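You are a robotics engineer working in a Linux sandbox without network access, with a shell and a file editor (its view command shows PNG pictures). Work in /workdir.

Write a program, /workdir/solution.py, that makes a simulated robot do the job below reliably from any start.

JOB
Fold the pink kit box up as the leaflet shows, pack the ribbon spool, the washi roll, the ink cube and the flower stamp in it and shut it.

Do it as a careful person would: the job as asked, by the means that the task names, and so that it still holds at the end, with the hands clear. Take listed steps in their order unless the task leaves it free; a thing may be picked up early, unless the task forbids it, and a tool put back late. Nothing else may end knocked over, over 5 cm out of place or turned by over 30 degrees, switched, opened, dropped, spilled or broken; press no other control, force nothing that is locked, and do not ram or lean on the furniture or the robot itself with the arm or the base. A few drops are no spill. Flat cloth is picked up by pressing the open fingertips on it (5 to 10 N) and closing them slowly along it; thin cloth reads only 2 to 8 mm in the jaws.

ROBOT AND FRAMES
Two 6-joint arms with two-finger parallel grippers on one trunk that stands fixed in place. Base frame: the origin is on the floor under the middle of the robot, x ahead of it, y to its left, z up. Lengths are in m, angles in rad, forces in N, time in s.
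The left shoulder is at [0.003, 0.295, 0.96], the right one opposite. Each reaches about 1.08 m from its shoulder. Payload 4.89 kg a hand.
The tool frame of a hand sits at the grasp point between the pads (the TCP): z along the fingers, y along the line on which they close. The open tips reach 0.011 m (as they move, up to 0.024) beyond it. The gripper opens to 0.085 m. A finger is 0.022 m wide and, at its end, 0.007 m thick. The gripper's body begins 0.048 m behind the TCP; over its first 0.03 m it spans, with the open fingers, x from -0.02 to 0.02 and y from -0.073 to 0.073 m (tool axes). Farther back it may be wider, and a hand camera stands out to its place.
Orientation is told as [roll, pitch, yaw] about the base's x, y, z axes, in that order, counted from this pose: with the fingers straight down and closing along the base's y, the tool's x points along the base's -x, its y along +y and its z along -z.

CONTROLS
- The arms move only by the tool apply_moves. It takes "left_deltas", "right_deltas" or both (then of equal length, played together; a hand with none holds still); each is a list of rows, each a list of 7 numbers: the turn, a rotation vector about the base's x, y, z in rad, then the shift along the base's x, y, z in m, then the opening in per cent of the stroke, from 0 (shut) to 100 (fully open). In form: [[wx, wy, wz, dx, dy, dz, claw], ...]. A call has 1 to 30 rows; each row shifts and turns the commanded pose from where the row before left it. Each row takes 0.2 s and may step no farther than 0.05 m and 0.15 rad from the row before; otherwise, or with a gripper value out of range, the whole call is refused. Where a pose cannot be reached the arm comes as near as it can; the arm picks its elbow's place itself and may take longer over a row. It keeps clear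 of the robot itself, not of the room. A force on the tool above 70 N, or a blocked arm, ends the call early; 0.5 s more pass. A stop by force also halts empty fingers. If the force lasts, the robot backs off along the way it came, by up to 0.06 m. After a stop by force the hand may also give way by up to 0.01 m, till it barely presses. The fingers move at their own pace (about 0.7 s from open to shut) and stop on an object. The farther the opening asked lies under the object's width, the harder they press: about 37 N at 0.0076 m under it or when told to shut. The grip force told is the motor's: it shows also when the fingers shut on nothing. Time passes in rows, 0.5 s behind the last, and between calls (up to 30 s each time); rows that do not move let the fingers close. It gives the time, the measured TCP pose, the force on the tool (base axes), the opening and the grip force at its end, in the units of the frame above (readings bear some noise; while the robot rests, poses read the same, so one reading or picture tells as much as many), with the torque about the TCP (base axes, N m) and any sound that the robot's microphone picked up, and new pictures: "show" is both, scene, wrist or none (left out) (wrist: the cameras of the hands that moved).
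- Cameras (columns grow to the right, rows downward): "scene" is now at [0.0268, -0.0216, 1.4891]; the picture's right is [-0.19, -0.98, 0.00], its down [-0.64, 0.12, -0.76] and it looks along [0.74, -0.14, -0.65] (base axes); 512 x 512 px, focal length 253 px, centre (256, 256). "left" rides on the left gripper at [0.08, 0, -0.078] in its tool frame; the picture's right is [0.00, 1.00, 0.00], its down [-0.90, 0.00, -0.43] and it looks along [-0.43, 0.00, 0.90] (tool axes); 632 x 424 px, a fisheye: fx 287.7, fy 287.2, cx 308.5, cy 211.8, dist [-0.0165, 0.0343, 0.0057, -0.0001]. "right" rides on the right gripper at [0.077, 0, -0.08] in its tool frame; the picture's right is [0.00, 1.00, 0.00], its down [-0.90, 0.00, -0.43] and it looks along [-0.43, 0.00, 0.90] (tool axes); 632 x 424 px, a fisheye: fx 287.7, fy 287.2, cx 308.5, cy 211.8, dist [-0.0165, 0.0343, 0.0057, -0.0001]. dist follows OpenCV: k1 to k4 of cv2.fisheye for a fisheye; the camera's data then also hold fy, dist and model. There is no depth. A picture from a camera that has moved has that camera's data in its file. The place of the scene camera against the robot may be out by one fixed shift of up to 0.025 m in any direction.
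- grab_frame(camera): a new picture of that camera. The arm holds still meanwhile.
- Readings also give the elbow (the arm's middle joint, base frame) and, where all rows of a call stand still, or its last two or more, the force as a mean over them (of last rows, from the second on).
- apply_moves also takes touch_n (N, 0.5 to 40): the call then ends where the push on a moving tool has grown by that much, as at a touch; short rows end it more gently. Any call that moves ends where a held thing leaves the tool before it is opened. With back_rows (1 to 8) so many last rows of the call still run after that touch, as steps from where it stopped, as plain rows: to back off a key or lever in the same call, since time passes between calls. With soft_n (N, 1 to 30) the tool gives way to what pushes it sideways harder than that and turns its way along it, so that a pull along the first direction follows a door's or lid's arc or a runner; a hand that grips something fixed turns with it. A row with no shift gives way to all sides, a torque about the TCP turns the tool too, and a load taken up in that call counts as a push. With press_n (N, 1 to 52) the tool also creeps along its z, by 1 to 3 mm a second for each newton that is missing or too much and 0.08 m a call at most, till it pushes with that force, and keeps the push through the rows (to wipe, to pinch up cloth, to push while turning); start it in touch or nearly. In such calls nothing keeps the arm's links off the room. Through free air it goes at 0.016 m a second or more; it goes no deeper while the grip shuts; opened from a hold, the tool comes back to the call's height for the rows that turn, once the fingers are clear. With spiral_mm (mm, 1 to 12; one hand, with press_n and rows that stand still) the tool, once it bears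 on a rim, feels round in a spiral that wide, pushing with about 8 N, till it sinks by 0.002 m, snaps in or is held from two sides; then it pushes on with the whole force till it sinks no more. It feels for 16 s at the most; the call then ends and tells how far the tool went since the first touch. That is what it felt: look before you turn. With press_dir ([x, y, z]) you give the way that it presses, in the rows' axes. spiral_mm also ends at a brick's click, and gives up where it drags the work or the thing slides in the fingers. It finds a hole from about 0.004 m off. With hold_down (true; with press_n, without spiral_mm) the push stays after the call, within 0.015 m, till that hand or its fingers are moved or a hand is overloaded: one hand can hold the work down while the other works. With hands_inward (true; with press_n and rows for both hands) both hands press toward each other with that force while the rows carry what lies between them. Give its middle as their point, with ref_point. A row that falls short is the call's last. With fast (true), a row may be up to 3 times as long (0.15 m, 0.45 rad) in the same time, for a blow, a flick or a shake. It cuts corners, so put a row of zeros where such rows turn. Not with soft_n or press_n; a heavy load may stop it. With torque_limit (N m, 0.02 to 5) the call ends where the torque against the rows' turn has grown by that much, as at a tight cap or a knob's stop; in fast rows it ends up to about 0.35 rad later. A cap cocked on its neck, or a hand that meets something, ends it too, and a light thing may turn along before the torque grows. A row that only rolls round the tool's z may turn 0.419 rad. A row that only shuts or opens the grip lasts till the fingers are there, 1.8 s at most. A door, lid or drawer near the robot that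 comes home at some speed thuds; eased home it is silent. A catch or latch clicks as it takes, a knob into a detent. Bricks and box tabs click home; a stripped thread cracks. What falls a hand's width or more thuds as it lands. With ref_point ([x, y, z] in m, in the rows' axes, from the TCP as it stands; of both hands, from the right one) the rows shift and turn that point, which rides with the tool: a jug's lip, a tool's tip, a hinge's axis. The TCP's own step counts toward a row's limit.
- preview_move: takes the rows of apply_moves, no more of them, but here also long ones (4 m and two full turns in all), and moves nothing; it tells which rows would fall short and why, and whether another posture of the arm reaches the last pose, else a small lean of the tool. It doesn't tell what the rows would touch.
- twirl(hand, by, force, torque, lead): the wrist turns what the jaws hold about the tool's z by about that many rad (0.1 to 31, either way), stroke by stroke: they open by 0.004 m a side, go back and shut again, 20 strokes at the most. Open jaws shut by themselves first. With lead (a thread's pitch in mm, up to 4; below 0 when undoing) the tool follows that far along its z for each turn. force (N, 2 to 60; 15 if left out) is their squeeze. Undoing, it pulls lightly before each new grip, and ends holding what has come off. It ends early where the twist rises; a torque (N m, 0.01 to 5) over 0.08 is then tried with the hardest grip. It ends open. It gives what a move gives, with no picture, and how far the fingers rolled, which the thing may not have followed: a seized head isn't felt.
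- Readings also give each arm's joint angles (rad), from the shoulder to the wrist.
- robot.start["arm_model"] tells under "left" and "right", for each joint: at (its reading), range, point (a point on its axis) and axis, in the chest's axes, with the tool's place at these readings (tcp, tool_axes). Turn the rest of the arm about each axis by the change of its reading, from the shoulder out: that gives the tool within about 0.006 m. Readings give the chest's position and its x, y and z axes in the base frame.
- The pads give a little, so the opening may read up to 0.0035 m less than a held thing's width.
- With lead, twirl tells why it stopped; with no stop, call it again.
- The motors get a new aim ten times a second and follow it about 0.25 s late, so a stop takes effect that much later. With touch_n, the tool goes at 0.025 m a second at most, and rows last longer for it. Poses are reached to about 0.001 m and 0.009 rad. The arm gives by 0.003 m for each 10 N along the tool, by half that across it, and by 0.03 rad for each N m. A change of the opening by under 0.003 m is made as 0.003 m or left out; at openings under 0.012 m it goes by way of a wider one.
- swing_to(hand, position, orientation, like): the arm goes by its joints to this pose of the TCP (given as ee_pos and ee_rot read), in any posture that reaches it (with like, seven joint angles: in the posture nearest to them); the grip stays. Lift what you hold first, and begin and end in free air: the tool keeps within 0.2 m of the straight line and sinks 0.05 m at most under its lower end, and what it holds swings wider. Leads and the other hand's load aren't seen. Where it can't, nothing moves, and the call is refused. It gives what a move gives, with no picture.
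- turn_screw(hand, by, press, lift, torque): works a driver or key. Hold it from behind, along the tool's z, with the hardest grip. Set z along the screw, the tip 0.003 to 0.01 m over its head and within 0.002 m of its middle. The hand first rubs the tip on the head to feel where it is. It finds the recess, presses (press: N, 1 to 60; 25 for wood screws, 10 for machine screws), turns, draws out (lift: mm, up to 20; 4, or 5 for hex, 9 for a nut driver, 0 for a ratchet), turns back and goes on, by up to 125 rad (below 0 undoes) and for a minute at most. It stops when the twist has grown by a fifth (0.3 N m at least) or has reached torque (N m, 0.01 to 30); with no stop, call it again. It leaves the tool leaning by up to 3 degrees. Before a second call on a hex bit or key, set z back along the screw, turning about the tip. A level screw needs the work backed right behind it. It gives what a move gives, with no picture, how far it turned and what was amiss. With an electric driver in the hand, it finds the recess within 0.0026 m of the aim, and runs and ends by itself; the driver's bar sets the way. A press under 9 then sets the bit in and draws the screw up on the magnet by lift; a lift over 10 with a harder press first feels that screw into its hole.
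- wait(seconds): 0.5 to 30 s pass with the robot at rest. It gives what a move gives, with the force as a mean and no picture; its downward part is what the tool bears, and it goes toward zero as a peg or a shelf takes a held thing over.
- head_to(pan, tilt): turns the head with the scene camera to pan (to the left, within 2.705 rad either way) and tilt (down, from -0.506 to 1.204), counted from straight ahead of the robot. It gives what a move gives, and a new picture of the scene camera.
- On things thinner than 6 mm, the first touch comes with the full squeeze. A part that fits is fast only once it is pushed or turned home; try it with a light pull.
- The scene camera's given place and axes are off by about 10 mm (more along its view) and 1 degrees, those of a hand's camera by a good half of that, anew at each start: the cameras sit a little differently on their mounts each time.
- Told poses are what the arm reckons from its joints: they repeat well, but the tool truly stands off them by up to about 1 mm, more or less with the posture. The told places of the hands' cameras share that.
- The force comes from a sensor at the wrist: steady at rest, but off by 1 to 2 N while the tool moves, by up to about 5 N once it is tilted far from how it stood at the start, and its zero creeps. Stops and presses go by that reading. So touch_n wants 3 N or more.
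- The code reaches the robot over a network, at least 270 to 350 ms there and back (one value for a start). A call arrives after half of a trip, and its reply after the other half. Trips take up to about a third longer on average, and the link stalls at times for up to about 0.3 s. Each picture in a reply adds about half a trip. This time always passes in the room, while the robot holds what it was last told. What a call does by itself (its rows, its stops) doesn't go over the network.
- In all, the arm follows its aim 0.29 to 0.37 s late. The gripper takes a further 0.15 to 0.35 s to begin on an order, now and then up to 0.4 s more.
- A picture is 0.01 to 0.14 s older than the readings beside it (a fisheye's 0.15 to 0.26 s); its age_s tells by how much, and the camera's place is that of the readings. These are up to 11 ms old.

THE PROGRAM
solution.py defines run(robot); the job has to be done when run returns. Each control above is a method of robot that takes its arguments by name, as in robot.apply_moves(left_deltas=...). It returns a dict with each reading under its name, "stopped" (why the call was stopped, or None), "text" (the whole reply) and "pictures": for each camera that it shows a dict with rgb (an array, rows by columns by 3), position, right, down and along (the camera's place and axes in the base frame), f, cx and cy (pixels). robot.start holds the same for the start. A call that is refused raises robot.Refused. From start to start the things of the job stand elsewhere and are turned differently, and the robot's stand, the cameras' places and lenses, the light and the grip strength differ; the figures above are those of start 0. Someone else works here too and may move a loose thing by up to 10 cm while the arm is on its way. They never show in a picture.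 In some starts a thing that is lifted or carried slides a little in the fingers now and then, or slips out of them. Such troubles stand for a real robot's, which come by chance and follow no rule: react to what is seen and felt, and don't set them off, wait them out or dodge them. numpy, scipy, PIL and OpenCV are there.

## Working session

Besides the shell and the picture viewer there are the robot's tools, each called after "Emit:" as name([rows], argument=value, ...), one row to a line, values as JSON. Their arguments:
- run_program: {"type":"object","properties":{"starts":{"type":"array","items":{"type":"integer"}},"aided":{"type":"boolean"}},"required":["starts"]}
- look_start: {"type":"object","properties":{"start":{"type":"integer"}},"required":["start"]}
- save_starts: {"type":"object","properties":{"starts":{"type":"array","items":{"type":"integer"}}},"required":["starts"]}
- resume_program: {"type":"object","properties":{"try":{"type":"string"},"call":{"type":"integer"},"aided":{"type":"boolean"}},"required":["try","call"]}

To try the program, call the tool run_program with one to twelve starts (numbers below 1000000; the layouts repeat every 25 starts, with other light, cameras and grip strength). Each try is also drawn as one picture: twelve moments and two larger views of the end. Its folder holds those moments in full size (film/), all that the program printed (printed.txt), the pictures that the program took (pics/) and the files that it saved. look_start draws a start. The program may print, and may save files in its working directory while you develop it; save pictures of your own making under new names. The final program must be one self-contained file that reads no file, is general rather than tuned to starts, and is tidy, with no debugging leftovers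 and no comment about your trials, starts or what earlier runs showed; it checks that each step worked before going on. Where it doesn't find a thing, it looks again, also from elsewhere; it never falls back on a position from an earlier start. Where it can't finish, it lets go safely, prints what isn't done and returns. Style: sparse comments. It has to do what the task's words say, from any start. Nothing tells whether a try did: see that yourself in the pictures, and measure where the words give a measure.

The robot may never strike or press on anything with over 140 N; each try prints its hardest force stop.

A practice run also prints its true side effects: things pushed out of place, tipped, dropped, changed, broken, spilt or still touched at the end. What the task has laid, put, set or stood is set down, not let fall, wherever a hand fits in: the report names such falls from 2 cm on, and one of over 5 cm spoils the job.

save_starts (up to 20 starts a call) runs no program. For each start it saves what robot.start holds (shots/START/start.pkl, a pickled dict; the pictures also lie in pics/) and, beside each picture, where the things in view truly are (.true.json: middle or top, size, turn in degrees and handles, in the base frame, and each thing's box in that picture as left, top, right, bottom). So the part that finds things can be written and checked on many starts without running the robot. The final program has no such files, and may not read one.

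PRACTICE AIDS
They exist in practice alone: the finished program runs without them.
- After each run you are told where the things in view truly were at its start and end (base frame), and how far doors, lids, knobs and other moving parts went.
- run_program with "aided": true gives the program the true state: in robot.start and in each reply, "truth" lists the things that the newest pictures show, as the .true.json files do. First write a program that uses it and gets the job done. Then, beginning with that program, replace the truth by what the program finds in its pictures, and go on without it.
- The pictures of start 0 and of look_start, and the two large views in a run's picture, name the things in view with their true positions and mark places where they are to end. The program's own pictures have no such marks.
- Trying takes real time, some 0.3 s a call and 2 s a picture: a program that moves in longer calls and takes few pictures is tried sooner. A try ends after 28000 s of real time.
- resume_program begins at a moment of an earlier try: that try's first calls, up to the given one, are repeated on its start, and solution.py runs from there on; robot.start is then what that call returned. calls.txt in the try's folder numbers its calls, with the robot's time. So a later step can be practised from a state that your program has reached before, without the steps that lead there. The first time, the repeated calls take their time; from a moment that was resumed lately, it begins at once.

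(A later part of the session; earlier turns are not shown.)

```bash
cd /workdir; ls; wc -l src/*.py; cmp solution.py old/solution_032.py && echo same; cat src/20_card.py
```

```text
all_scene.png
cam.py
ed.py
ends.py
ex
fake.py
fakeall.sh
geom.py
lg.sh
lib0.py
log.txt
mk.sh
mont.py
old
pics
runs
sh.sh
shots
shots.py
solution.py
src
start0
strip.py
sumstarts.py
t1.py
t2.py
t3.py
t4.py
tv.py
v.png
v2.png
  138 src/10_kin.py
  128 src/20_card.py
  195 src/25_vision.py
   74 src/27_table.py
   44 src/28_goods.py
  170 src/30_motion.py
  357 src/35_steps.py
  155 src/37_pack.py
  488 src/40_job.py
   71 src/90_dev.py
 1820 total
same

# ---------------------------------------------------------------- the kit box (mm; x to a side, y to the lid)

CARD = 2.8
HALF = CARD / 2
WALL = 48.2


def both(half):
    return half + [(-x, y) for x, y in reversed(half)]


def flipped(side, outline):
    return [(side * x, y) for x, y in outline]


# name: (parent, a point of its crease, the way it lies out from the crease, flat outline)
PANELS = {
    "base": (None, (0, 0), Y, both([(81.6, -66.6), (81.6, 66.6)])),
    "front": ("base", (0, -66.6), -Y, both([(83, -114.9), (83, -66.6)])),
    "top": ("front", (0, -114.9), -Y, both([(78, -121.6), (78, -114.9)])),
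    "inner": ("top", (0, -121.6), -Y, both([(77, -169), (77, -121.6)])),
    "back": ("base", (0, 66.6), Y, both([(82.5, 66.6), (82.5, 114.7)])),
    "lid": ("back", (0, 114.7), Y, both([(77, 114.7), (77, 237.6)])),
    "flap": ("lid", (0, 237.6), Y, both([(73, 237.6), (61, 277.5)])),
}
for _s in (-1, 1):
    PANELS["side", _s] = ("base", (81.6 * _s, 0), X * _s,
                          flipped(_s, [(81.6, -63.4), (129.8, -63.4), (129.8, 63.4), (81.6, 63.4)]))
    PANELS["front ear", _s] = (("side", _s), (0, -63.4), -Y,
                               flipped(_s, [(84, -63.4), (84, -124.5), (116, -124.5), (128, -111), (128, -63.4)]))
    PANELS["back ear", _s] = (("side", _s), (0, 63.4), Y,
                              flipped(_s, [(84, 63.4), (84, 118), (116, 118), (128, 105), (128, 63.4)]))
    PANELS["tab", _s] = ("inner", (0, -169), -Y, flipped(_s, [(27, -169), (28, -172), (61, -172), (62, -169)]))
    PANELS["wing", _s] = ("lid", (77 * _s, 0), X * _s,
                          flipped(_s, [(77, 120), (95, 128), (110, 148), (117, 167), (117, 217), (77, 230)]))


def panel_frames(folds):
    """Rotation and shift that take each panel from the flat blank to its folded place."""
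    frames = {"base": (np.eye(3), np.zeros(3))}
    for name, (parent, (x, y), out, _) in list(PANELS.items())[1:]:
        crease = np.array([x, y, HALF])
        fold = turn(np.cross(out, Z), rad(folds.get(name, 0.0)))
        rotation, shift = frames[parent]
        frames[name] = rotation @ fold, rotation @ (crease - fold @ crease) + shift
    return frames


def panel_grid(outline, pitch=9.0):
    corners = np.array(outline, np.float32)
    low, high = corners.min(0), corners.max(0)
    xs, ys = (np.linspace(a, b, int((b - a) / pitch) + 2) for a, b in zip(low, high))
    return np.array([(x, y, HALF) for x in xs for y in ys
                     if cv2.pointPolygonTest(corners, (float(x), float(y)), True) > -2])


GRIDS = {name: panel_grid(panel[3]) for name, panel in PANELS.items()}


def panel_sides(outline):
    """The outline's sides: first corner, last corner and outward normal of each."""
    first = np.array(outline, float)
    last = np.roll(first, -1, axis=0)
    normals = (last - first)[:, ::-1] * [1, -1] / np.linalg.norm(last - first, axis=1)[:, None]
    return first, last, normals * np.sign(np.sum(normals * (first - first.mean(0)), axis=1))[:, None]


def panel_rim(outline, pitch=5.0):
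    return np.array([(*(a + (b - a) * s / length), *normal) for a, b, normal in zip(*panel_sides(outline))
                     for length in [np.linalg.norm(b - a)] for s in np.arange(3, length - 2.5, pitch)])


SIDES = {name: panel_sides(panel[3]) for name, panel in PANELS.items()}
RIMS = {name: panel_rim(panel[3]) for name, panel in PANELS.items()}


class Box:
    """Where the box stands and how far (degrees) each crease is believed to be folded."""

    def __init__(self, place, yaw, folds=()):
        self.place, self.yaw, self.folds = np.array(place, float), float(yaw), dict(folds)
        self.axes = turn(Z, self.yaw)

    def folded(self, changes):
        return Box(self.place, self.yaw, {**self.folds, **changes})

    def moved(self, place, yaw):
        return Box(place, yaw, self.folds)

    def way(self, step):
        return np.asarray(step, float) @ self.axes.T * MM

    def world(self, points):
        return self.way(points) + self.place

    def local(self, points):
        return (np.asarray(points) - self.place) @ self.axes / MM

    def apart(self, other):
        """By how much (mm) the two places differ at the base's corners."""
        corners = [(x, y, 0) for x, y in PANELS["base"][3]]
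        return np.linalg.norm((self.world(corners) - other.world(corners))[:, :2], axis=1).max() / MM

    def put(self, pose):
        """Takes a tool pose from the box's frame to the base frame."""
        return self.place + self.axes @ pose[0], self.axes @ pose[1], pose[2]

    def points(self):
        return np.vstack([GRIDS[name] @ rotation.T + shift for name, (rotation, shift) in panel_frames(self.folds).items()])

    def balls(self):
        """The panels that stand off the table, as small balls."""
        points = self.points()
        points = np.vstack([points[points[:, 2] > 6], [0, 0, -1000]])
        return np.c_[self.world(points), np.full(len(points), 2 * MM)]

    def hides(self, eye, rays, margin=0.0):
        """Which rays from the eye meet the card."""
        met = np.zeros(len(rays), bool)
        for name, (rotation, shift) in panel_frames(self.folds).items():
            start, ways = (self.local(eye) - shift) @ rotation, rays @ self.axes @ rotation
            for level in (0.0, CARD):
                far = (level - start[2]) / np.where(abs(ways[:, 2]) < 1e-9, 1e-9, ways[:, 2])
                first, _, normals = SIDES[name]
                out = (start[:2] + far[:, None] * ways[:, :2]) @ normals.T - np.sum(first * normals, axis=1)
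                met |= (far > 0) & (out.max(1) < margin)
        return met
```

```bash
cd /workdir; cat src/35_steps.py
```

```text
# ---------------------------------------------------------------- the folds (poses in the box's frame)

# `path` samples the working hand's way; `footing` has to lie on the table.
Work = collections.namedtuple("Work", "cost path footing data")
Hold = collections.namedtuple("Hold", "room key path footing")
MIDDLE = (0, 0, 0)
WALL_TOP = (0, -63.3, 51)
FENCE = "fence"


def ring(degrees):
    return np.cos(rad(degrees)), np.sin(rad(degrees))


def finger_yaw(direction, finger):
    """The tool yaw that puts this finger (-1, 1) on the side of the given direction."""
    return np.arctan2(-finger * direction[0], finger * direction[1])


def tip_pose(point, yaw, lean=(0, 0), width=0.0, finger=0):
    """Tool pose with the tip of one finger (-1, 1), or the middle between both, at a point (mm)."""
    axes = attitude(yaw, lean)
    return (np.asarray(point, float) - axes @ [0, finger * width / 2, tip_depth(width)]) * MM, axes, width


def hinged(pose, name, folds):
    """The pose as it is carried along with a panel when the creases are folded."""
    rotation, shift = panel_frames(folds)[name]
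    return rotation @ pose[0] + shift * MM, rotation @ pose[1], pose[2]


def on_panel(name, folds, point):
    rotation, shift = panel_frames(folds)[name]
    return rotation @ point + shift


def edge_pose(crease, out, finger, reach, height):
    """One finger outside a panel, the tip of its pad `reach` out from the crease and `height` up."""
    return tip_pose(crease + out * reach + Z * height, finger_yaw(out, finger), 0.09 * out[:2], 60.0, finger)


def lift_edge(job, hand, at, length, force, angle, curl=0.0):
    """Presses a pad against the edge of a flat panel and takes the panel up by friction."""
    arms, start = job.arms, at(length + 6, 0)
    job.travel(hand, job.box.put(at(length + 6, 5)))
    touched = job.go(hand, [at(length + 6, -4)], pace=0.7, touch_n=3)
    level = (arms.measured(hand)[0] - job.box.put(start)[0])[2] / MM - 0.6
    REP(job, hand, 'touch %.1f' % level)
    if not touched:
        raise Setback("the finger did not find the table")
    out = unit(job.box.way(at(1, 0)[0] - at(0, 0)[0]))
    free, reach, push = arms.force(hand) @ out, length, 0.0
    for _ in range(5):
        reach -= min(5.0, (force - push) / 2.2)
        job.go(hand, [at(reach, level)], pace=3)
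        push = arms.force(hand) @ out - free
        REP(job, hand, 'in')
        if push > force - 1.5:
            break
    radius, arc = length - force / 2.2, []
    for a in np.degrees(np.r_[np.arange(1.7, 30, 1.7), np.arange(32, rad(angle) * radius, 3.5)] / radius):
        (c, s), chord = ring(a), radius - curl * a / angle
        arc.append(at(reach - radius + chord * c, level + (chord + 1) * s))
    job.go(hand, arc, pace=9)
    REP(job, hand, 'arc')


class Step:
    """A piece of the job: ways to work it, spots to hold the card at meanwhile, and the folds that it leaves.

    `sweeps` are folds passed on the way; `mishaps` are those in which a failed attempt may end, the unfolded first.
    """
    spots, sweeps, mishaps, result, scenery = [], [], [], {}, []
    focus, attempts = MIDDLE, 5

    def card(self):
        return np.unique(np.vstack([Box(MIDDLE, 0, folds).balls() for folds in self.scenery]).round(4), axis=0)

    def holds(self):
        """Ways to stand the shut fingers on the spots, the roomiest first."""
        card, holds = self.card(), []
        for spot in [(*spot, CARD)[:3] for spot in self.spots]:
            near = card[np.linalg.norm(card[:, :3] / MM - spot, axis=1) > 25]
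            twists = (0, 180) if spot == WALL_TOP else (0, 180, 40, -40, 140, -140)
            for key in itertools.product(rad(range(0, 360, 30)), (0.3, 0.55, 0.8), rad(twists)):
                bearing, size, twist = key
                lean = heading(bearing)
                middle = spot + 11 * abs(np.cos(twist)) * (Z * np.sin(size) - lean * np.cos(size))
                pose = tip_pose(middle + 2 * Z, bearing + twist, size * lean[:2])
                balls = tool_balls(*pose)
                far = balls[np.linalg.norm(balls[:, :3] - pose[0], axis=1) > 0.06]
                room = min((far[:, 2] - far[:, 3]).min() - 0.015, gap(balls, near) - 0.002)
                if room > 0:
                    holds.append(Hold(room, (spot, key), [pose, shifted(pose, 0.05 * Z)], spot))
        return sorted(holds, key=lambda hold: -hold.room)

    def is_done(self, job, view):
        return self.result.items() <= job.box.folds.items()

    def is_undone(self, job):
        return any(mishap.items() <= job.box.folds.items() for mishap in self.mishaps[:1])


class Crease(Step):
    """Folds a flat panel right over, so that it springs back to `rest`."""

    def __init__(self, label, name, length, stations, spots, peak, rest):
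        self.label, self.name, self.length, self.spots, self.peak = label, name, length, spots, peak
        self.result, self.mishaps = {name: rest}, [{name: a} for a in (0, 25, 50)]
        self.sweeps = [{name: a} for a in (130, 170)]
        _, (x, y), out, _ = PANELS[name]
        self.works, self.focus = [], (0, np.mean(spots, axis=0)[1], 0)
        for finger, (rank, station) in itertools.product((-1, 1), enumerate(stations)):
            point = np.array([x, y, 0.0]) + np.abs(np.cross(out, Z)) * station
            at = functools.partial(edge_pose, point, out, finger)
            path = [at(length + 6, 0), at(length + 6, 70), at(0, 45), at(-0.6 * length, 4), at(-0.6 * length, 70)]
            self.works.append(Work(0.001 * rank, path, point + out * (length + 10), at))

    def perform(self, job, hand, at):
        radius = 0.6 * self.length
        lift_edge(job, hand, at, self.length, 12, 65)
        job.go(hand, [at(radius * c + HALF * s, HALF + radius * s - HALF * c)
                      for c, s in map(ring, np.linspace(90, self.peak, 5))], pace=8)
        REP(job, hand, 'over')
        job.arms.call("wait", seconds=6.5)
        back = [at((radius + 3) * c + 4 * s, 4 + (radius + 3) * s) for c, s in map(ring, np.linspace(self.peak - 10, 80, 4))]
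        job.go(hand, back + [at(22, 36), at(22, 62)], pace=15)


class Ear(Step):
    """Takes an ear between the jaws as in a fork and turns it round its crease."""
    spots, peak = [(0, 100), (0, 150), (0, 200), (0, -100), (0, -140)], 152

    def __init__(self, kind, side):
        self.label, self.side, self.end = f"turn a {kind} in", side, -1 if kind == "front ear" else 1
        self.result, self.mishaps = {(kind, side): 86}, [{(kind, side): a} for a in (0, 45)]
        self.sweeps = [{(kind, side): a} for a in (45, 135)]
        self.works = [Work(0.0, [self.ready(yaw, 24), self.ready(yaw, 65)]
                           + [self.fork(yaw, a) for a in np.linspace(0, self.peak, 8)], MIDDLE, yaw) for yaw in rad([90, 270])]

    def fork(self, yaw, angle, width=6.0, height=24.0, outward=0.0):
        c, s = ring(angle)
        point = (self.side * (81.6 + outward - 38 * s), self.end * (63.4 + 38 * c), height)
        return tip_pose(point, yaw + self.side * self.end * rad(angle), width=width)

    def ready(self, yaw, height):
        return self.fork(yaw, 0, 44.0, height, 6.0)

    def perform(self, job, hand, yaw):
        at = functools.partial(self.fork, yaw)
        job.travel(hand, job.box.put(self.ready(yaw, 65)))
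        job.go(hand, [self.ready(yaw, 24)] + [at(0)] * 5, pace=25)
        job.go(hand, [at(a) for a in np.linspace(7, self.peak, 23)])
        REP(job, hand, 'peak')
        job.arms.call("wait", seconds=5)
        job.go(hand, [at(a) for a in np.linspace(self.peak, 90, 10)] + [at(88, 22.0)] * 3 + [at(88, 22.0, 75)], pace=25)


class LiftFront(Step):
    """Takes the front wall off the table by its edge, so that a finger fits behind it."""
    label, spots, length = "lift the front wall", [(0, 45), (0, 25), (0, 10), (0, 0)], 102.4
    result, mishaps = {"front": 30, "top": 23, "inner": 1}, [{"front": 0, "top": 0, "inner": 0}]
    sweeps = [{"front": 60, "top": 45}]

    def __init__(self):
        self.works = []
        for finger in (-1, 1):
            at = functools.partial(edge_pose, -66.6 * Y, -Y, finger)
            self.works.append(Work(0.0, [at(self.length + 6, 0), at(50, 80), at(-8, 84), at(95, 95)], (0, -179, 0), at))

    def perform(self, job, hand, at):
        lift_edge(job, hand, at, self.length, 9.5, 60, curl=9)
        job.go(hand, [at(25, 86), at(-8, 84)], pace=10)
        job.go(hand, [at(40, 80), at(95, 62), at(95, 95)], pace=20)


class RollFront(Step):
    """Sweeps the front wall up, rolls its upper half over the ears and presses the tabs home."""
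    label, spots = "roll the front wall over and lock its tabs", LiftFront.spots
    result = {"front": 90, "top": 90, "inner": 90, ("side", -1): 89, ("side", 1): 89, ("front ear", -1): 90, ("front ear", 1): 90}
    mishaps = [dict(zip(("front", "top", "inner"), folds))
               for folds in ((0, 0, 0), (30, 23, 1), (52, 30, 3), (52, 56, 7), (52, 56, 50), (32, 56, 40))]
    sweeps = [{"top": a, "inner": a} for a in (20, 45, 65)]

    def __init__(self):
        self.clicks = 0
        self.works = [Work(0.0, [self.astride(finger, *a) for a in ((-180, 15, 0), (-150, 50, 0), (-78, 78, 0), (-41, 58, 46.0), (-41, 14))], MIDDLE, finger)
                      for finger in (-1, 1)]

    @staticmethod
    def astride(finger, y, z, width=32.0):
        """The inner finger's pad at y and z."""
        return tip_pose((0, y, z), finger_yaw(Y, finger), width=width, finger=finger)

    def perform(self, job, hand, finger):
        at = functools.partial(self.astride, finger)

        def middle(z, width=0.0):
            return at(WALL_TOP[1] + width / 2, z, width)

        job.travel(hand, job.box.put(at(-180, 15, 0)))
        # A single fingertip curls when its back is pushed, so the jaws stay shut till the panel lies level.
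        job.go(hand, [at(y, z, 0) for y, z in ((-150, 50), (-125, 68), (-100, 76), (-78, 78))], pace=10)
        job.go(hand, [at(y, z, 0) for y, z in ((-62, 75), (-50, 68), (-41, 58))], pace=5)
        for width in (10.0, 20.0, 32.0, 46.0):
            job.go(hand, [at(-41, 58, width)] * 3)
        REP(job, hand, 'open', True)
        jammed = job.go(hand, [at(-41, 36, 46.0)], pace=5, touch_n=15)
        REP(job, hand, 'astride', True)
        if not jammed:
            job.go(hand, [at(-41, 36, 39.0)] * 3 + [at(-41, 36)] * 3)
        if jammed or job.go(hand, [at(y, z) for y, z in ((-41, 25), (-38, 10), (-38, 4.5))], pace=5, touch_n=15):
            REP(job, hand, 'jam', True)
            raise Setback("the inner wall does not go down")
        REP(job, hand, 'down')
        job.arms.clicks = 0
        for width in (26.0, 20.0, 15.0):
            job.go(hand, [at(-68.5 + width, 4.5, width)] * 3)
        job.go(hand, [middle(4.5)] * 3)
        REP(job, hand, 'pinch', True)
        job.go(hand, [middle(6, 24.0)] * 4 + [middle(60, 24.0)] + [middle(60)] * 4 + [middle(53)], pace=15)
        job.go(hand, [middle(35)], pace=3)
        REP(job, hand, 'pressed')
        job.go(hand, [middle(75)], pace=10)
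        self.clicks = job.arms.clicks

    def is_done(self, job, view):
        return self.clicks > 0 and super().is_done(job, view)


FLOOR_SPOTS = [(x, y) for x in (-45, 0, 45) for y in (-20, -8, 10)]


class LiftLid(Step):
    """Lifts lid and back wall off the table by a wing, so that a finger fits under them."""
    label, spots, focus = "lift the lid off the table", FLOOR_SPOTS, (0, 100, 0)
    result, mishaps, sweeps = {"back": 24}, [{"back": 0}], [{"back": 55}]

    def __init__(self):
        self.works = [Work(0.0, [self.pinch(grip, 0, 40, 50)] + [self.pinch(grip, a, 40) for a in (0, 30, 55)]
                           + [self.pinch(grip, 30, 40, 50)], MIDDLE, grip)
                      for grip in itertools.product((-1, 1), rad([90, 270]), rad([30, 45]))]

    @staticmethod
    def pinch(grip, angle, width=0.0, away=0.0):
        side, yaw, slant = grip
        pose = backed(tip_pose((77 * side, 176, 18), yaw, (0, slant), width), away * MM)
        return hinged(pose, "lid", {"back": angle, "lid": angle / 9})

    def perform(self, job, hand, grip):
        at = functools.partial(self.pinch, grip)
        job.travel(hand, job.box.put(at(0, 40, 50)))
        job.go(hand, [at(0, 40)] + [at(0)] * 5, pace=20)
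        job.go(hand, [at(a) for a in range(5, 56, 5)])
        job.arms.call("wait", seconds=4)
        job.go(hand, [at(a) for a in np.linspace(50, 30, 4)] + [at(30, 40)] * 3 + [at(30, 40, 50)])


class BackWall(Step):
    """Sweeps the back wall upright from behind the lid."""
    label, spots, focus = "raise the back wall", FLOOR_SPOTS + [WALL_TOP], (0, 50, 0)
    result, mishaps = {"back": 49, "lid": 12}, [{"back": 24, "lid": 0}, {"back": 0, "lid": 0}]
    sweeps = [{"back": 90, "lid": a} for a in (0, 15, 30)]
    angles = ((14, 0), (26, 0), (38, 0), (50, 1), (62, 3), (74, 6), (84, 12), (89, 20), (90, 30))

    def __init__(self):
        self.works = []
        for yaw, slant in itertools.product(rad([90, 270]), (0.5, 0.7)):
            way = [self.behind(yaw, slant, {"back": back, "lid": lid}) for back, lid in self.angles]
            way.insert(0, shifted(way[0], 0.02 * Y))
            self.works.append(Work(0.0, way, MIDDLE, way))

    @staticmethod
    def behind(yaw, slant, folds):
        """The shut fingers behind the lid's far edge, or on its outside once it leans forward."""
        _, along, face = panel_frames(folds)["lid"][0].T
        shaft, front = Y * np.sin(slant) + Z * np.cos(slant), Z * np.sin(slant) - Y * np.cos(slant)
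        corner = on_panel("lid", folds, [0, 237.6, 0]) - 16 * (shaft if face @ shaft > 0 else along)
        return tip_pose(corner - 11 * front, yaw, (0, slant))

    def perform(self, job, hand, way):
        job.travel(hand, job.box.put(way[0]))
        job.go(hand, way[1:], pace=12)
        REP(job, hand, 'swept', True)
        job.arms.call("wait", seconds=7)
        job.go(hand, way[-2:3:-1], pace=15)


class Shut(Step):
    """Sweeps the lid over from behind, tucks the flap in with the other hand and presses the lid home."""
    label = "tuck the flap in and shut the lid"
    result = {"back": 88, "lid": 92, "flap": 88, ("back ear", -1): 90, ("back ear", 1): 90}
    mishaps = ([{"back": 51, "lid": a, "flap": 74} for a in (13, 28, 42, 55)]
               + [{"back": 86, "lid": a, "flap": 85} for a in (70, 80)])
    sweeps = [{"back": 89, "lid": a} for a in (0, 30, 50)]
    sweep = ((48, 5, 108), (58, 12, 108), (68, 18, 104), (78, 24, 98), (85, 30, 92), (89, 38, 82), (89, 47, 73), (90, 55), (90, 62))
    fence_corner = np.array([0, -68.5, 38])

    def __init__(self):
        self.works = [Work(0.0, [self.astride(finger, *a) for a in self.sweep + ((90, 90),)], MIDDLE, finger) for finger in (-1, 1)]

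    def holds(self):
        """Ways to stand the open fingers against the outside of the front wall."""
        front = Y * np.cos(0.6) + Z * np.sin(0.6)
        poses = [tip_pose(self.fence_corner - 11 * front, yaw, (0, -0.6), 85.0) for yaw in rad([90, 270])]
        return [Hold(0.02, (FENCE, i), [pose, backed(pose, 0.03), self.tuck(pose, 62, 60)], MIDDLE) for i, pose in enumerate(poses)]

    def tuck(self, fence, lid, flap, down=26.0):
        corner = on_panel("flap", {"back": 89.5, "lid": lid, "flap": flap}, [0, 237.6 + down, 0])
        return shifted(fence, (corner - self.fence_corner) * MM)

    @staticmethod
    def astride(finger, back, lid, reach=None):
        """One open finger on the lid; without `reach` the other one stands against the back wall."""
        c, s = ring(back + lid - 90)
        slant = min(rad(180 - back - lid) + np.arcsin((16.6 * s - 1.9 * c + HALF) / 85), rad(46))
        if reach is None:
            return tip_pose((0, 68.5, 33), finger_yaw(-Y, finger), (0, slant), 85.0, -finger)
        thickness = max(0.0, 7 * np.cos(slant + rad(back + lid - 90)))
        point = on_panel("lid", {"back": back, "lid": lid}, [0, 114.7 + reach, -thickness])
        return tip_pose(point, finger_yaw(-Y, finger), (0, slant), 85.0, finger)

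    def perform(self, job, hand, finger):
        arms, other, fence = job.arms, job.holder, job.hold.path[0]
        at, tuck = functools.partial(self.astride, finger), functools.partial(self.tuck, fence)
        way = [at(*a) for a in self.sweep]
        job.travel(hand, job.box.put(shifted(way[0], 0.02 * Y)))
        job.go(hand, way, pace=10)
        REP(job, hand, 'swept', True)
        free = arms.force(hand)

        def check():
            REP(job, hand, 'shutting')
            if np.linalg.norm(arms.force(hand) - free) > 10:
                job.release()
                job.go(hand, way[:2:-1], pace=12)
                raise Setback("the lid met the rim of the box")

        job.go(other, [shifted(fence, (8 * Z - 32 * Y) * MM), shifted(tuck(62, 63), -0.016 * Y)], pace=12)
        job.go(other, [tuck(62, a) for a in np.linspace(63, 104, 5)], pace=6)
        REP(job, other, 'tucked', True)
        for lid, flap, down in ((66, 104, 26), (70, 103, 23), (75, 101, 14)):
            arms.move_both({hand: job.box.put(at(90, lid)), other: job.box.put(tuck(lid, flap, down))})
            check()
        job.go(hand, [at(90, 77.5)])
        check()
        job.release()
        job.go(hand, [at(90, 84)], pace=3)
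        check()
        job.go(hand, [at(90, 90), at(90, 94)], pace=3)
        REP(job, hand, 'shut', True)
        arms.call("wait", seconds=5)
        job.go(hand, [shifted(at(90, 90), (z * Z + 4 * Y) * MM) for z in (8, 25, 60)], pace=10)
```

```bash
cd /workdir; cat src/40_job.py
```

```text
# ---------------------------------------------------------------- the job

LEVEL = 0.74  # first guess of the table's height
CAMERA, SIGHT = np.array([0.08, 0.0, -0.08]), unit([-0.2, 0.0, 0.98])
Plan = collections.namedtuple("Plan", "room hand work hold")


class Job:
    def __init__(self, robot):
        self.arms = Arms(robot)
        self.mounts = {name: np.zeros(6) for name in MOUNT_PLAY}
        self.tints = dict.fromkeys(MOUNT_PLAY, 1.0)
        self.stages = job_stages()
        self.box = self.table = self.holder = self.hold = None
        self.items, self.wary, self.outcomes = [], True, [{}]

    # -- getting about

    def clearance(self):
        card = np.unique(np.vstack([self.box.folded(folds).balls() for folds in self.outcomes]).round(4), axis=0)

        def room(balls):
            if self.table is None:
                return gap(balls, card)
            return min(gap(balls, card), self.table.room(balls))

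        return room

    def cross(self, hand, goal, margin):
        """Takes a hand through free air to the goal; tells whether there was a way."""
        way = self.arms.route(hand, goal, self.clearance(), self.box.place[2], margin)
        if way:
            stopped = self.arms.move(hand, way)
            self.arms.aim[hand] = self.arms.measured(hand)[:2] + (goal[2],)
            if stopped:
                raise Setback(stopped)
        return bool(way)

    def parking(self, hand):
        """A pose well to the side of the box."""
        for angle in rad(range(15, 50, 5)):
            way = turn(Z, angle * np.sign(shoulder(hand)[1])) @ -towards_arm(hand, self.box.place)
            point = (shoulder(hand) + 0.46 * way) * [1, 1, 0] + self.box.place * Z
            if np.linalg.norm(point - self.box.place) > 0.3:
                break
        _, axes, width = self.arms.aim[hand]
        poses = [(point + 0.23 * Z, attitude(yaw_and_lean(axes)[0] + a), width) for a in (0, 0.6, -0.6)]
        return max(poses, key=lambda pose: min(ease(hand, pose), 0.02))

    def park(self, hand):
        goal = self.parking(hand)
        return np.linalg.norm(goal[0] - self.arms.aim[hand][0]) < 0.03 or self.cross(hand, goal, 0.0)

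    def travel(self, hand, goal):
        """Like cross, but parks the hands that stand in the way."""
        if self.cross(hand, goal, 0.0 if self.holder else 0.025):
            return
        for idle in (OTHER[hand], hand, OTHER[hand]):
            if idle != self.holder and self.park(idle) and self.cross(hand, goal, 0.0):
                return
        raise Setback(f"no free way for the {hand} hand")

    def go(self, hand, poses, **options):
        """Runs a hand through poses of the box's frame; tells whether it ended at a touch."""
        stopped = self.arms.move(hand, [self.box.put(pose) for pose in poses], **options)
        if stopped and "touch_n" not in options:
            raise Setback(stopped)
        return bool(stopped)

    def back_off(self):
        """Sets down and lets go whatever the hands have, and draws them back from the table."""
        arms = self.arms
        for hand in sorted(HANDS, key=lambda hand: hand == self.holder):
            if len(arms.load[hand]) and arms.holds(hand):
                arms.move(hand, [shifted(arms.aim[hand], (self.box.place - arms.aim[hand][0]) * Z)], pace=5, touch_n=3)
            arms.load[hand] = NOTHING
            pose = shifted(arms.aim[hand], 0.0, min(arms.aim[hand][2] + 12, 85.0))
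            if hand == self.holder:
                self.release()
            elif self.box and pose[0][2] < self.box.place[2] + 0.13:
                exits = [backed(pose, 0.06), shifted(pose, 0.05 * Z), shifted(pose, 0.05 * Z + 0.02 * towards_arm(hand, pose[0]))]
                arms.move(hand, [pose] * 3 + [max(exits, key=lambda exit: min(ease(hand, exit), 0.0))], pace=15)

    # -- looking

    def picture(self, camera):
        return View(camera, self.arms.call("grab_frame", camera=camera)["pictures"][camera], self.mounts, self.tints[camera])

    def vantage(self, hand, target, distance, yaw=None, lean=0.0):
        """The cost and pose of a view of the target from above, as near to this yaw and lean as can be."""
        yaw = yaw_and_lean(self.arms.aim[hand][1])[0] if yaw is None else yaw
        clearance, other = self.clearance(), OTHER[hand]
        other = self.arms.balls(other) if self.holder else body_balls(other, *self.parking(other))
        choices = itertools.product(rad(range(-180, 180, 20)), np.arange(0, 0.8, 0.15), (0.0, -0.8, 0.8))
        for cost, spin, size, aside in sorted((0.3 * abs(a) + abs(b - lean) + 0.2 * abs(c), a, b, c) for a, b, c in choices):
            axes = attitude(yaw + spin, size * (turn(Z, aside) @ towards_arm(hand, target))[:2])
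            pose = target - axes @ (CAMERA + distance * SIGHT), axes, 0.0
            if ease(hand, pose) > 0.01:
                balls = body_balls(hand, *pose)
                if clearance(balls) > 0.015 and gap(balls, other) > 0.02:
                    return cost, pose
        return np.inf, None

    def look(self, target, hand=None, distance=0.28, yaw=None, lean=0.0):
        """A picture of the target from a free hand, the given one unless the other has a much better view."""
        views = [(*self.vantage(free, target, distance, yaw, lean), free) for free in HANDS if free != self.holder]
        cost, pose, hand = min(views, key=lambda view: view[0] - 0.7 * (view[2] == hand))
        if pose is None and self.holder:
            self.release()
            return self.look(target, hand, distance, yaw, lean)
        if pose is None:
            raise Setback("no hand can bring its camera there")
        self.travel(hand, pose)
        return self.picture(hand)

    def find_blank(self):
        for pan in (None, 0.0, 0.6, -0.6):
            if pan is not None:
                for hand in HANDS:
                    self.park(hand)
                self.arms.call("head_to", pan=pan, tilt=0.75)
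            view = self.picture("scene")
            ahead = 0.8 * unit(view.axes[:, 2] * [1, 1, 0]) + LEVEL * Z
            score, self.box = search_box(view, Box(ahead, 0), rad(range(0, 360, 6)), 0.55, 0.008)
            if score > 0.05:
                return
        raise Setback("the pink blank is not in sight")

    def feel_level(self, hand):
        spot = self.box.place + 0.05 * towards_arm(hand, self.box.place)
        pose = tip_pose(spot / MM + CARD * Z, yaw_and_lean(self.arms.aim[hand][1])[0])
        self.travel(hand, shifted(pose, 0.02 * Z))
        self.arms.move(hand, [shifted(pose, 0.008 * Z)], pace=3, touch_n=3) or self.arms.move(
            hand, [shifted(pose, -0.015 * Z)], pace=0.8, touch_n=3)
        self.box.place[2] += (self.arms.measured(hand)[0] - pose[0])[2]
        self.arms.move(hand, [shifted(pose, 0.05 * Z)])

    def survey(self):
        """Finds the blank, calibrates the cameras on it, maps the table and finds the goods."""
        self.find_blank()
        hands = sorted(HANDS, key=lambda hand: -np.linalg.norm(self.box.place - shoulder(hand)))
        middle, views = self.box.world(50 * Y), []
        aside = 0.11 * np.cross(Z, unit(middle * [1, 1, 0]))
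        for hand in hands:
            self.park(OTHER[hand])
            ahead = -towards_arm(hand, middle)
            for spin, step, lean in ((-90, 1, 0.0), (0, -1, 0.45), (90, -1, 0.0), (170, 1, 0.3)):
                _, pose = self.vantage(hand, middle + step * aside, 0.32, math.atan2(ahead[1], ahead[0]) + rad(spin), lean)
                if pose:
                    self.travel(hand, pose)
                    views.append(self.picture(hand))
        if {view.name for view in views} != set(HANDS):
            raise Failed("the blank lies out of reach")
        _, box = search_box(views[0], self.box, self.box.yaw + rad(np.arange(-9, 10, 1.5)), 0.06, 0.004)
        self.box, _ = fit_box(views, box, (14, 8, 4), level=0.02, calibrate=True)
        SEEN(self, 'survey0', self.box, [round(discord(view, self.box), 2) for view in views])
        if max(discord(view, self.box) for view in views) > 0.25:
            raise Setback("the pictures of the blank do not agree")
        self.feel_level(hands[1])
        self.park(hands[1])
        views.append(self.picture("scene"))
        for name in self.tints:
            self.tints[name] *= np.median([card_tint(view, self.box) for view in views if view.name == name])
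        views = [View(view.name, view.picture, self.mounts, self.tints[view.name]) for view in views]
        self.box, _ = fit_box(views, self.box, (8, 4, 3), calibrate=True)
        self.table = Table(views, self.box)
        SEEN(self, 'survey', self.box, round(self.table.front, 3), round(self.table.back, 3), round(self.table.end, 3), np.round(list(self.tints.values()), 2))
        self.items = []
        for good in GOODS:
            near = self.box.place + (TRAY_FLOOR + good.height * MM) * Z
            sightings = [spot_good(view, good, near, 0.6, self.table.spans) for view in views]
            self.items.append(Item(good, max(sightings, key=lambda sighting: sighting[0])[1]))

    def locate(self, view, strict):
        """Takes the box's place and the last step's outcome from a picture; if `strict`, it must tell done from undone."""
        box, choices = self.box, self.outcomes
        for search in (False, True):
            if search:
                yaws = self.box.yaw + rad(range(-60, 61, 3))
                box = max((search_box(view, self.box.folded(choice), yaws, 0.15) for choice in choices), key=lambda found: found[0])[1]
            for _ in range(2):
                likely = likeliest_folds(view, self.box.moved(box.place, box.yaw), choices)
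                believed = self.box.folded(likely[0])
                box, doubt = fit_box([view], believed.moved(box.place, box.yaw))
            SEEN(self, 'locate %s' % view.name, box, 'doubt %.1f discord %.2f' % (doubt, discord(view, box)), FIT['faults'])
            if doubt < 2.2 and discord(view, box) < 0.15:
                if strict and len(likely) > 1 and likely[:2] == choices[:2]:
                    break
                self.box, self.outcomes = believed.moved(box.place, box.yaw), [{}]
                return True
        return False

    def inspect(self, focus, hand=None):
        """Looks at the box, from elsewhere again if need be; gives the picture."""
        for distance, yaw in ((0.28, None), (0.33, self.box.yaw), (0.33, self.box.yaw + np.pi / 2), (0.4, None)):
            view = self.look(self.box.world(focus), hand, distance, yaw)
            if self.locate(view, strict=distance < 0.4):
                return view
            self.release()
            self.park(OTHER[view.name])
            hand = None
        raise Failed("the box cannot be made out in the pictures")

    def confirm(self, hand, play=4.0):
        """Makes sure by a picture from close by that the box has stayed where it was."""
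        if self.wary:
            view = self.picture(hand)
            box, doubt = fit_box([view], self.box, shift=0.005)
            SEEN(self, 'confirm %s' % hand, box, 'doubt %.1f apart %.1f discord %.2f' % (doubt, box.apart(self.box), discord(view, box)))
            if box.apart(self.box) > play + doubt or discord(view, box) > 0.35:
                raise Setback("the box has been moved")

    def sight(self, view, item, span):
        """Updates the item's place from a picture, if it shows the item within `span` of it."""
        for _ in range(2):
            score, top = spot_good(view, item.good, item.top, span, self.table.spans)
            if score < item.good.least:
                LOG('   not seen', item.good.name, round(score, 2))
                return False
            inside = np.all(abs(self.box.local(top)[:2]) < [82, 67])
            floor = CARD * MM if inside else TRAY_FLOOR * (self.table.distance(top[None])[0] < 0)
            item.top, span = np.r_[top[:2], self.box.place[2] + floor + item.good.height * MM], 0.02
        if not item.good.round:
            item.top, item.yaw = square_up(view, item.good, item.top)
        ITEM(self, item, score)
        item.seen = True
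        return True

    def find(self, item):
        """Looks for an item where it was last seen, from two sides, then all along the table."""
        middle = self.box.place + (self.table.back / 2 - self.table.depth(self.box.place)) * self.table.inward
        places = [item.top] * 2 + [middle + self.table.along * step for step in (0, -0.2, -0.4, 0.2, 0.4)]
        for place, lean in zip(places, itertools.cycle((0.0, 0.45))):
            item.top = np.r_[place[:2], item.top[2]]
            if self.table.spans(item.top[None])[0]:
                view = self.look(item.top, distance=0.26, lean=lean)
                if self.sight(view, item, 0.25):
                    if np.linalg.norm((item.top - place)[:2]) > 0.06:
                        view = self.look(item.top, view.name, 0.26)
                    for other in self.items:
                        if np.linalg.norm(other.top - item.top) < 0.15:
                            self.sight(view, other, 0.06)
                    return
        raise Failed(f"the {item.good.name} is not to be found")

    def bare_spots(self):
        """Free spots of the table round the box, the nearest first."""
        spots = np.array([self.box.place + radius * heading(bearing)
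                          for radius in (0.17, 0.21, 0.25, 0.3) for bearing in rad(range(0, 360, 20))])
        card = self.box.world(self.box.points() * [1, 1, 0])
        return spots[(self.table.distance(spots) > 0.05) & (self.table.depth(spots) > 0.06) & (cdist(spots, card).min(1) > 0.07)]

    # -- planning

    def ways(self, step, box, margin):
        """The step's works that a hand reaches with the box at this place."""
        for work, hand in itertools.product(step.works, HANDS):
            if self.table.depth(box.world(work.footing)) > 0.008 + margin:
                path = [box.put(pose) for pose in work.path]
                room = path_ease(hand, path, margin)
                if room > 0:
                    yield room, hand, work, path

    def choose(self, step, box, margin=0.003, quick=False):
        """The best pairing of a work with a hold for the other hand; any that will do if `quick`."""
        @functools.cache
        def stand(hand, index):
            hold = step.holds[index]
            path = [box.put(pose) for pose in hold.path]
            room = path_ease(hand, path, margin) if self.table.depth(box.world(hold.footing)) > 0.015 + margin else -1.0
            balls = body_balls(hand, *path[0]) if room > 0 else None
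            return min(room, hold.room, self.table.room(balls) - margin) if room > 0 else room, balls

        best = Plan(-1.0, None, None, None)
        ways = sorted(self.ways(step, box, margin), key=lambda way: way[2].cost - way[0])
        for room, hand, work, path in ways[:6] if quick else ways:
            swept = np.vstack([body_balls(hand, *pose) for pose in path])
            room = min(room, self.table.room(swept) - margin)
            if room > 0 and not step.holds:
                return Plan(room, hand, work, None)
            for index, hold in enumerate(step.holds if room > 0 else []):
                kept = self.holder == OTHER[hand] and hold.key == self.hold.key
                cost = work.cost + (0.0 if kept else 0.005)
                if min(room, hold.room) - cost > best.room:
                    own, balls = stand(OTHER[hand], index)
                    if own > 0 and min(room, own) - cost > best.room:
                        least = min(room, own, gap(balls, swept) - 0.006)
                        if least > 0 and least - cost > best.room:
                            best = Plan(least - cost, hand, work, hold)
                            if quick:
                                return best
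        return best if best.hand else None

    def foresee(self, possible):
        """How many of the coming steps pass the test, before a stage is held up."""
        count = 0
        for stage in self.stages:
            passed = sum(bool(possible(step)) for step in stage)
            count += passed
            if passed < len(stage):
                break
        return count

    def haul_grips(self):
        for side, yaw, slant in itertools.product((-1, 1), rad([90, 270]), (0.0, -0.3, 0.3, -0.55, 0.55)):
            fold = self.box.folds.get(("side", side), 0)
            if fold > 60:
                pose = tip_pose((81.6 * side, -20 * slant, 24), yaw, (0, slant))
                pose = hinged(pose, ("side", side), {("side", side): fold - 90 - 2 * (fold < 85)})
                if gap(tool_balls(*pose[:2], 26), self.box.folded({("side", side): 0}).moved(MIDDLE, 0).balls()) > 0.003:
                    yield pose

    def way_out(self, footprint):
        """The places through which the box is first drawn straight away from whatever may lie on it."""
        def room(box):
            return self.table.distance(box.world(footprint)).min() if self.table.depth(box.place) > 0.05 else -1.0

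        ways = [[self.box.moved(self.box.place + far * heading(bearing), self.box.yaw) for far in np.linspace(0, 0.045, 7)]
                for bearing in rad(range(0, 360, 10))]
        way = max(ways, key=lambda way: room(way[-1]))
        return way if room(self.box) < 0.015 and room(way[-1]) > 0.03 else [self.box]

    def haul_way(self, way_out, goal, grips, footprint):
        """A hand, its grip on a standing side and the places through which it can slide the box to the goal."""
        *before, start = way_out
        spin = wrap(goal.yaw - start.yaw)
        shares = np.linspace(0, 1, int(np.linalg.norm(goal.place - start.place) / 0.012 + abs(spin) / 0.06) + 8)
        need = min(0.025 if before else 0.012, self.table.distance(start.world(footprint)).min() - 0.003)
        for bow, sway, lead in itertools.product((0.0, 0.04, 0.08), (0.0, 0.06, -0.06), (0.0, 0.3, -0.3)):
            places = []
            for share in shares:
                swell = np.sin(np.pi * share)
                place = start.place + (share + lead * swell) * (goal.place - start.place)
                places.append(Box(place + swell * (sway * self.table.along - bow * self.table.inward), start.yaw + (share - lead * swell) * spin))
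            if all(self.table.depth(box.place) > 0.05 and self.table.distance(box.world(footprint)).min() >= need for box in places):
                places = before + places
                options = [(path_ease(hand, [box.put(grip) for box in places], 0.003) - 0.005 * np.linalg.norm(yaw_and_lean(grip[1])[1]), hand, grip)
                           for hand in HANDS for grip in grips]
                for room, hand, grip in sorted(options, key=lambda option: -option[0]):
                    if room > -0.5 and min(self.table.room(body_balls(hand, *box.put(grip))) for box in places) > 0.005:
                        return hand, grip, places

    def better_place(self):
        """The haul to a place where as many of the coming steps as possible can be done."""
        table, footprint, grips = self.table, self.box.points()[::2] * [1, 1, 0], list(self.haul_grips())
        edge = self.box.place - table.depth(self.box.place) * table.inward
        square = math.atan2(table.inward[1], table.inward[0])
        goals, way_out = [], self.way_out(footprint)
        corner, away = footprint[table.distance(self.box.world(footprint)).argmin()], way_out[-1].place - self.box.place
        for depth, step, spin, half in itertools.product((0.095, 0.115, 0.135, 0.155, 0.18, 0.21), np.arange(-0.3, 0.31, 0.03),
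                                                         rad([0, -12, 12, -25, 25, -40, 40]), (0, np.pi)):
            goal = self.box.moved(edge + depth * table.inward + step * table.along, square + spin + half)
            if goal.apart(self.box) > 10 and table.distance(goal.world(footprint)).min() > 0.015:
                hope = self.foresee(lambda step: next(self.ways(step, goal, 0.01), None))
                cost = max(np.linalg.norm(goal.place - shoulder(hand)) for hand in HANDS) + 0.1 * (abs(spin) + abs(step))
                cost += 0.04 * abs(wrap(goal.yaw - self.box.yaw)) - 5 * away @ unit(goal.world(corner) - self.box.world(corner))
                goals.append((hope, cost, goal))
        best, most, trials = None, 0, 0
        for hope, _, goal in sorted(goals, key=lambda entry: (-entry[0], entry[1])):
            if hope <= most or trials > 80:
                break
            way = self.haul_way(way_out, goal, grips, footprint)
            trials += bool(way)
            count = way and self.foresee(lambda step: self.choose(step, goal, 0.008, quick=True))
            if way and count > most:
                best, most = way, count
        LOG('haul', len(way_out), round(table.distance(self.box.world(footprint)).min(), 3), round(table.distance(way_out[-1].world(footprint)).min(), 3), len(goals), 'goals', trials, 'trials', most, 'of', sum(map(len, self.stages)), best and (best[0], best[2][-1].place.round(3), round(np.degrees(wrap(best[2][-1].yaw))), round(np.degrees(best[2][-1].yaw - self.box.yaw))))
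        return best

    # -- working

    def reposition(self):
        """Slides the box by a standing side to where the hands can get at it."""
        self.release()
        way = self.better_place()
        if way is None:
            raise Failed("the hands cannot get at the box")
        hand, grip, places = way
        self.park(OTHER[hand])
        self.travel(hand, self.box.put(backed(grip, 0.05, 26.0)))
        self.confirm(hand, 7.0)
        self.go(hand, [shifted(grip, 0.0, 26.0)] + [grip] * 6, pace=20)
        REP(self, hand, 'pinched', True)
        self.arms.move(hand, [box.put(shifted(grip, 0.003 * Z)) for box in places] + [places[-1].put(grip)], pace=15, carrying=True)
        REP(self, hand, 'hauled', True)
        pose = shifted(self.arms.aim[hand], 0.0, 26.0)
        reached = min(places, key=lambda box: np.linalg.norm(box.put(grip)[0] - pose[0]) + 0.1 * angle_between(box.put(grip), pose))
        self.box = self.box.moved(reached.place, reached.yaw)
        self.arms.move(hand, [pose] * 4 + [backed(pose, 0.055)], pace=20)
        self.inspect(40 * Y, hand)

    def press_way(self, hand):
        """Down and a little towards the arm, whose give would otherwise drive the tips outward."""
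        return unit(-Z - 0.2 * -towards_arm(hand, self.arms.aim[hand][0]))

    def take_hold(self, hand, hold):
        if self.holder == hand and hold.key == self.hold.key:
            return
        self.release()
        pose, hover = hold.path[:2]
        self.travel(hand, self.box.put(hover))
        self.confirm(hand)
        if hold.key[0] == FENCE:
            self.go(hand, [pose], pace=10)
        else:
            self.go(hand, [shifted(pose, 0.004 * Z)], pace=25)
            self.arms.move(hand, [self.arms.aim[hand]] * 8, press_n=28, hold_down=True, press_dir=self.press_way(hand).tolist())
        self.holder, self.hold = hand, hold
        REP(self, hand, 'hold')
        if hold.key[0] != FENCE and self.arms.force(hand)[2] < 15:
            raise Setback("the card is not held down")
        self.confirm(hand)

    def release(self):
        hand, self.holder = self.holder, None
        if hand and self.hold.key[0] == FENCE:
            self.arms.move(hand, [backed(self.arms.aim[hand], 0.04)], pace=10)
        elif hand:
            self.arms.move(hand, [shifted(self.arms.aim[hand], -0.028 * self.press_way(hand))], pace=14)
            self.arms.aim[hand] = self.arms.measured(hand)[:2] + (0.0,)

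    def attempt(self, step, plan):
        """Works one step and looks at what came of it."""
        LOG('== t%.0f' % self.arms.state['time'], step.label, plan.hand, round(plan.room, 4), plan.hold and (plan.hold.key[0], np.round(plan.hold.key[1], 2)))
        before, begun = self.box, False
        try:
            if plan.hold:
                self.take_hold(OTHER[plan.hand], plan.hold)
            else:
                self.release()
            begun = True
            step.perform(self, plan.hand, plan.work.data)
        except Setback as reason:
            LOG('SETBACK', reason)
            self.back_off()
        self.outcomes = [step.result] + step.mishaps if begun else [{}]
        view = self.inspect(step.focus, plan.hand)
        self.wary = begun or self.box.apart(before) > 2.5
        return begun and step.is_done(self, view)

    def work(self):
        tries, last = collections.Counter(), Step()
        while self.stages:
            CHECKPOINT(self)
            plans = ((step, self.choose(step, self.box)) for step in self.stages[0])
            step, plan = next((pair for pair in plans if pair[1]), (None, None))
            tries[step] += 1
            if tries[step] > (step.attempts if step else 8):
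                raise Failed("it went wrong time and again")
            try:
                if step is None:
                    self.reposition()
                elif self.attempt(step, plan):
                    self.stages[0].remove(step)
                    self.stages, last = [stage for stage in self.stages if stage], step
                elif last.is_undone(self):
                    self.stages.insert(0, [last])
                    last = Step()
            except Setback as reason:
                LOG('SETBACK outer', reason)
                self.back_off()
                self.wary = False
                self.inspect(40 * Y)


def run(robot):
    job = Job(robot)
    try:
        for remaining in (2, 1, 0):
            try:
                job.survey()
                break
            except Setback as reason:
                LOG('SETBACK survey', reason)
                if not remaining:
                    raise
                job.back_off()
        job.work()
    except (Failed, Setback, robot.Refused) as reason:
        LOG(traceback.format_exc())
        print(f"Stopped: {reason}. Not done: " + "; ".join(step.label for stage in job.stages for step in stage) + ".")
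    with contextlib.suppress(Setback, robot.Refused):
        job.back_off()
        for hand in HANDS:
            job.park(hand)
    END(job)
```

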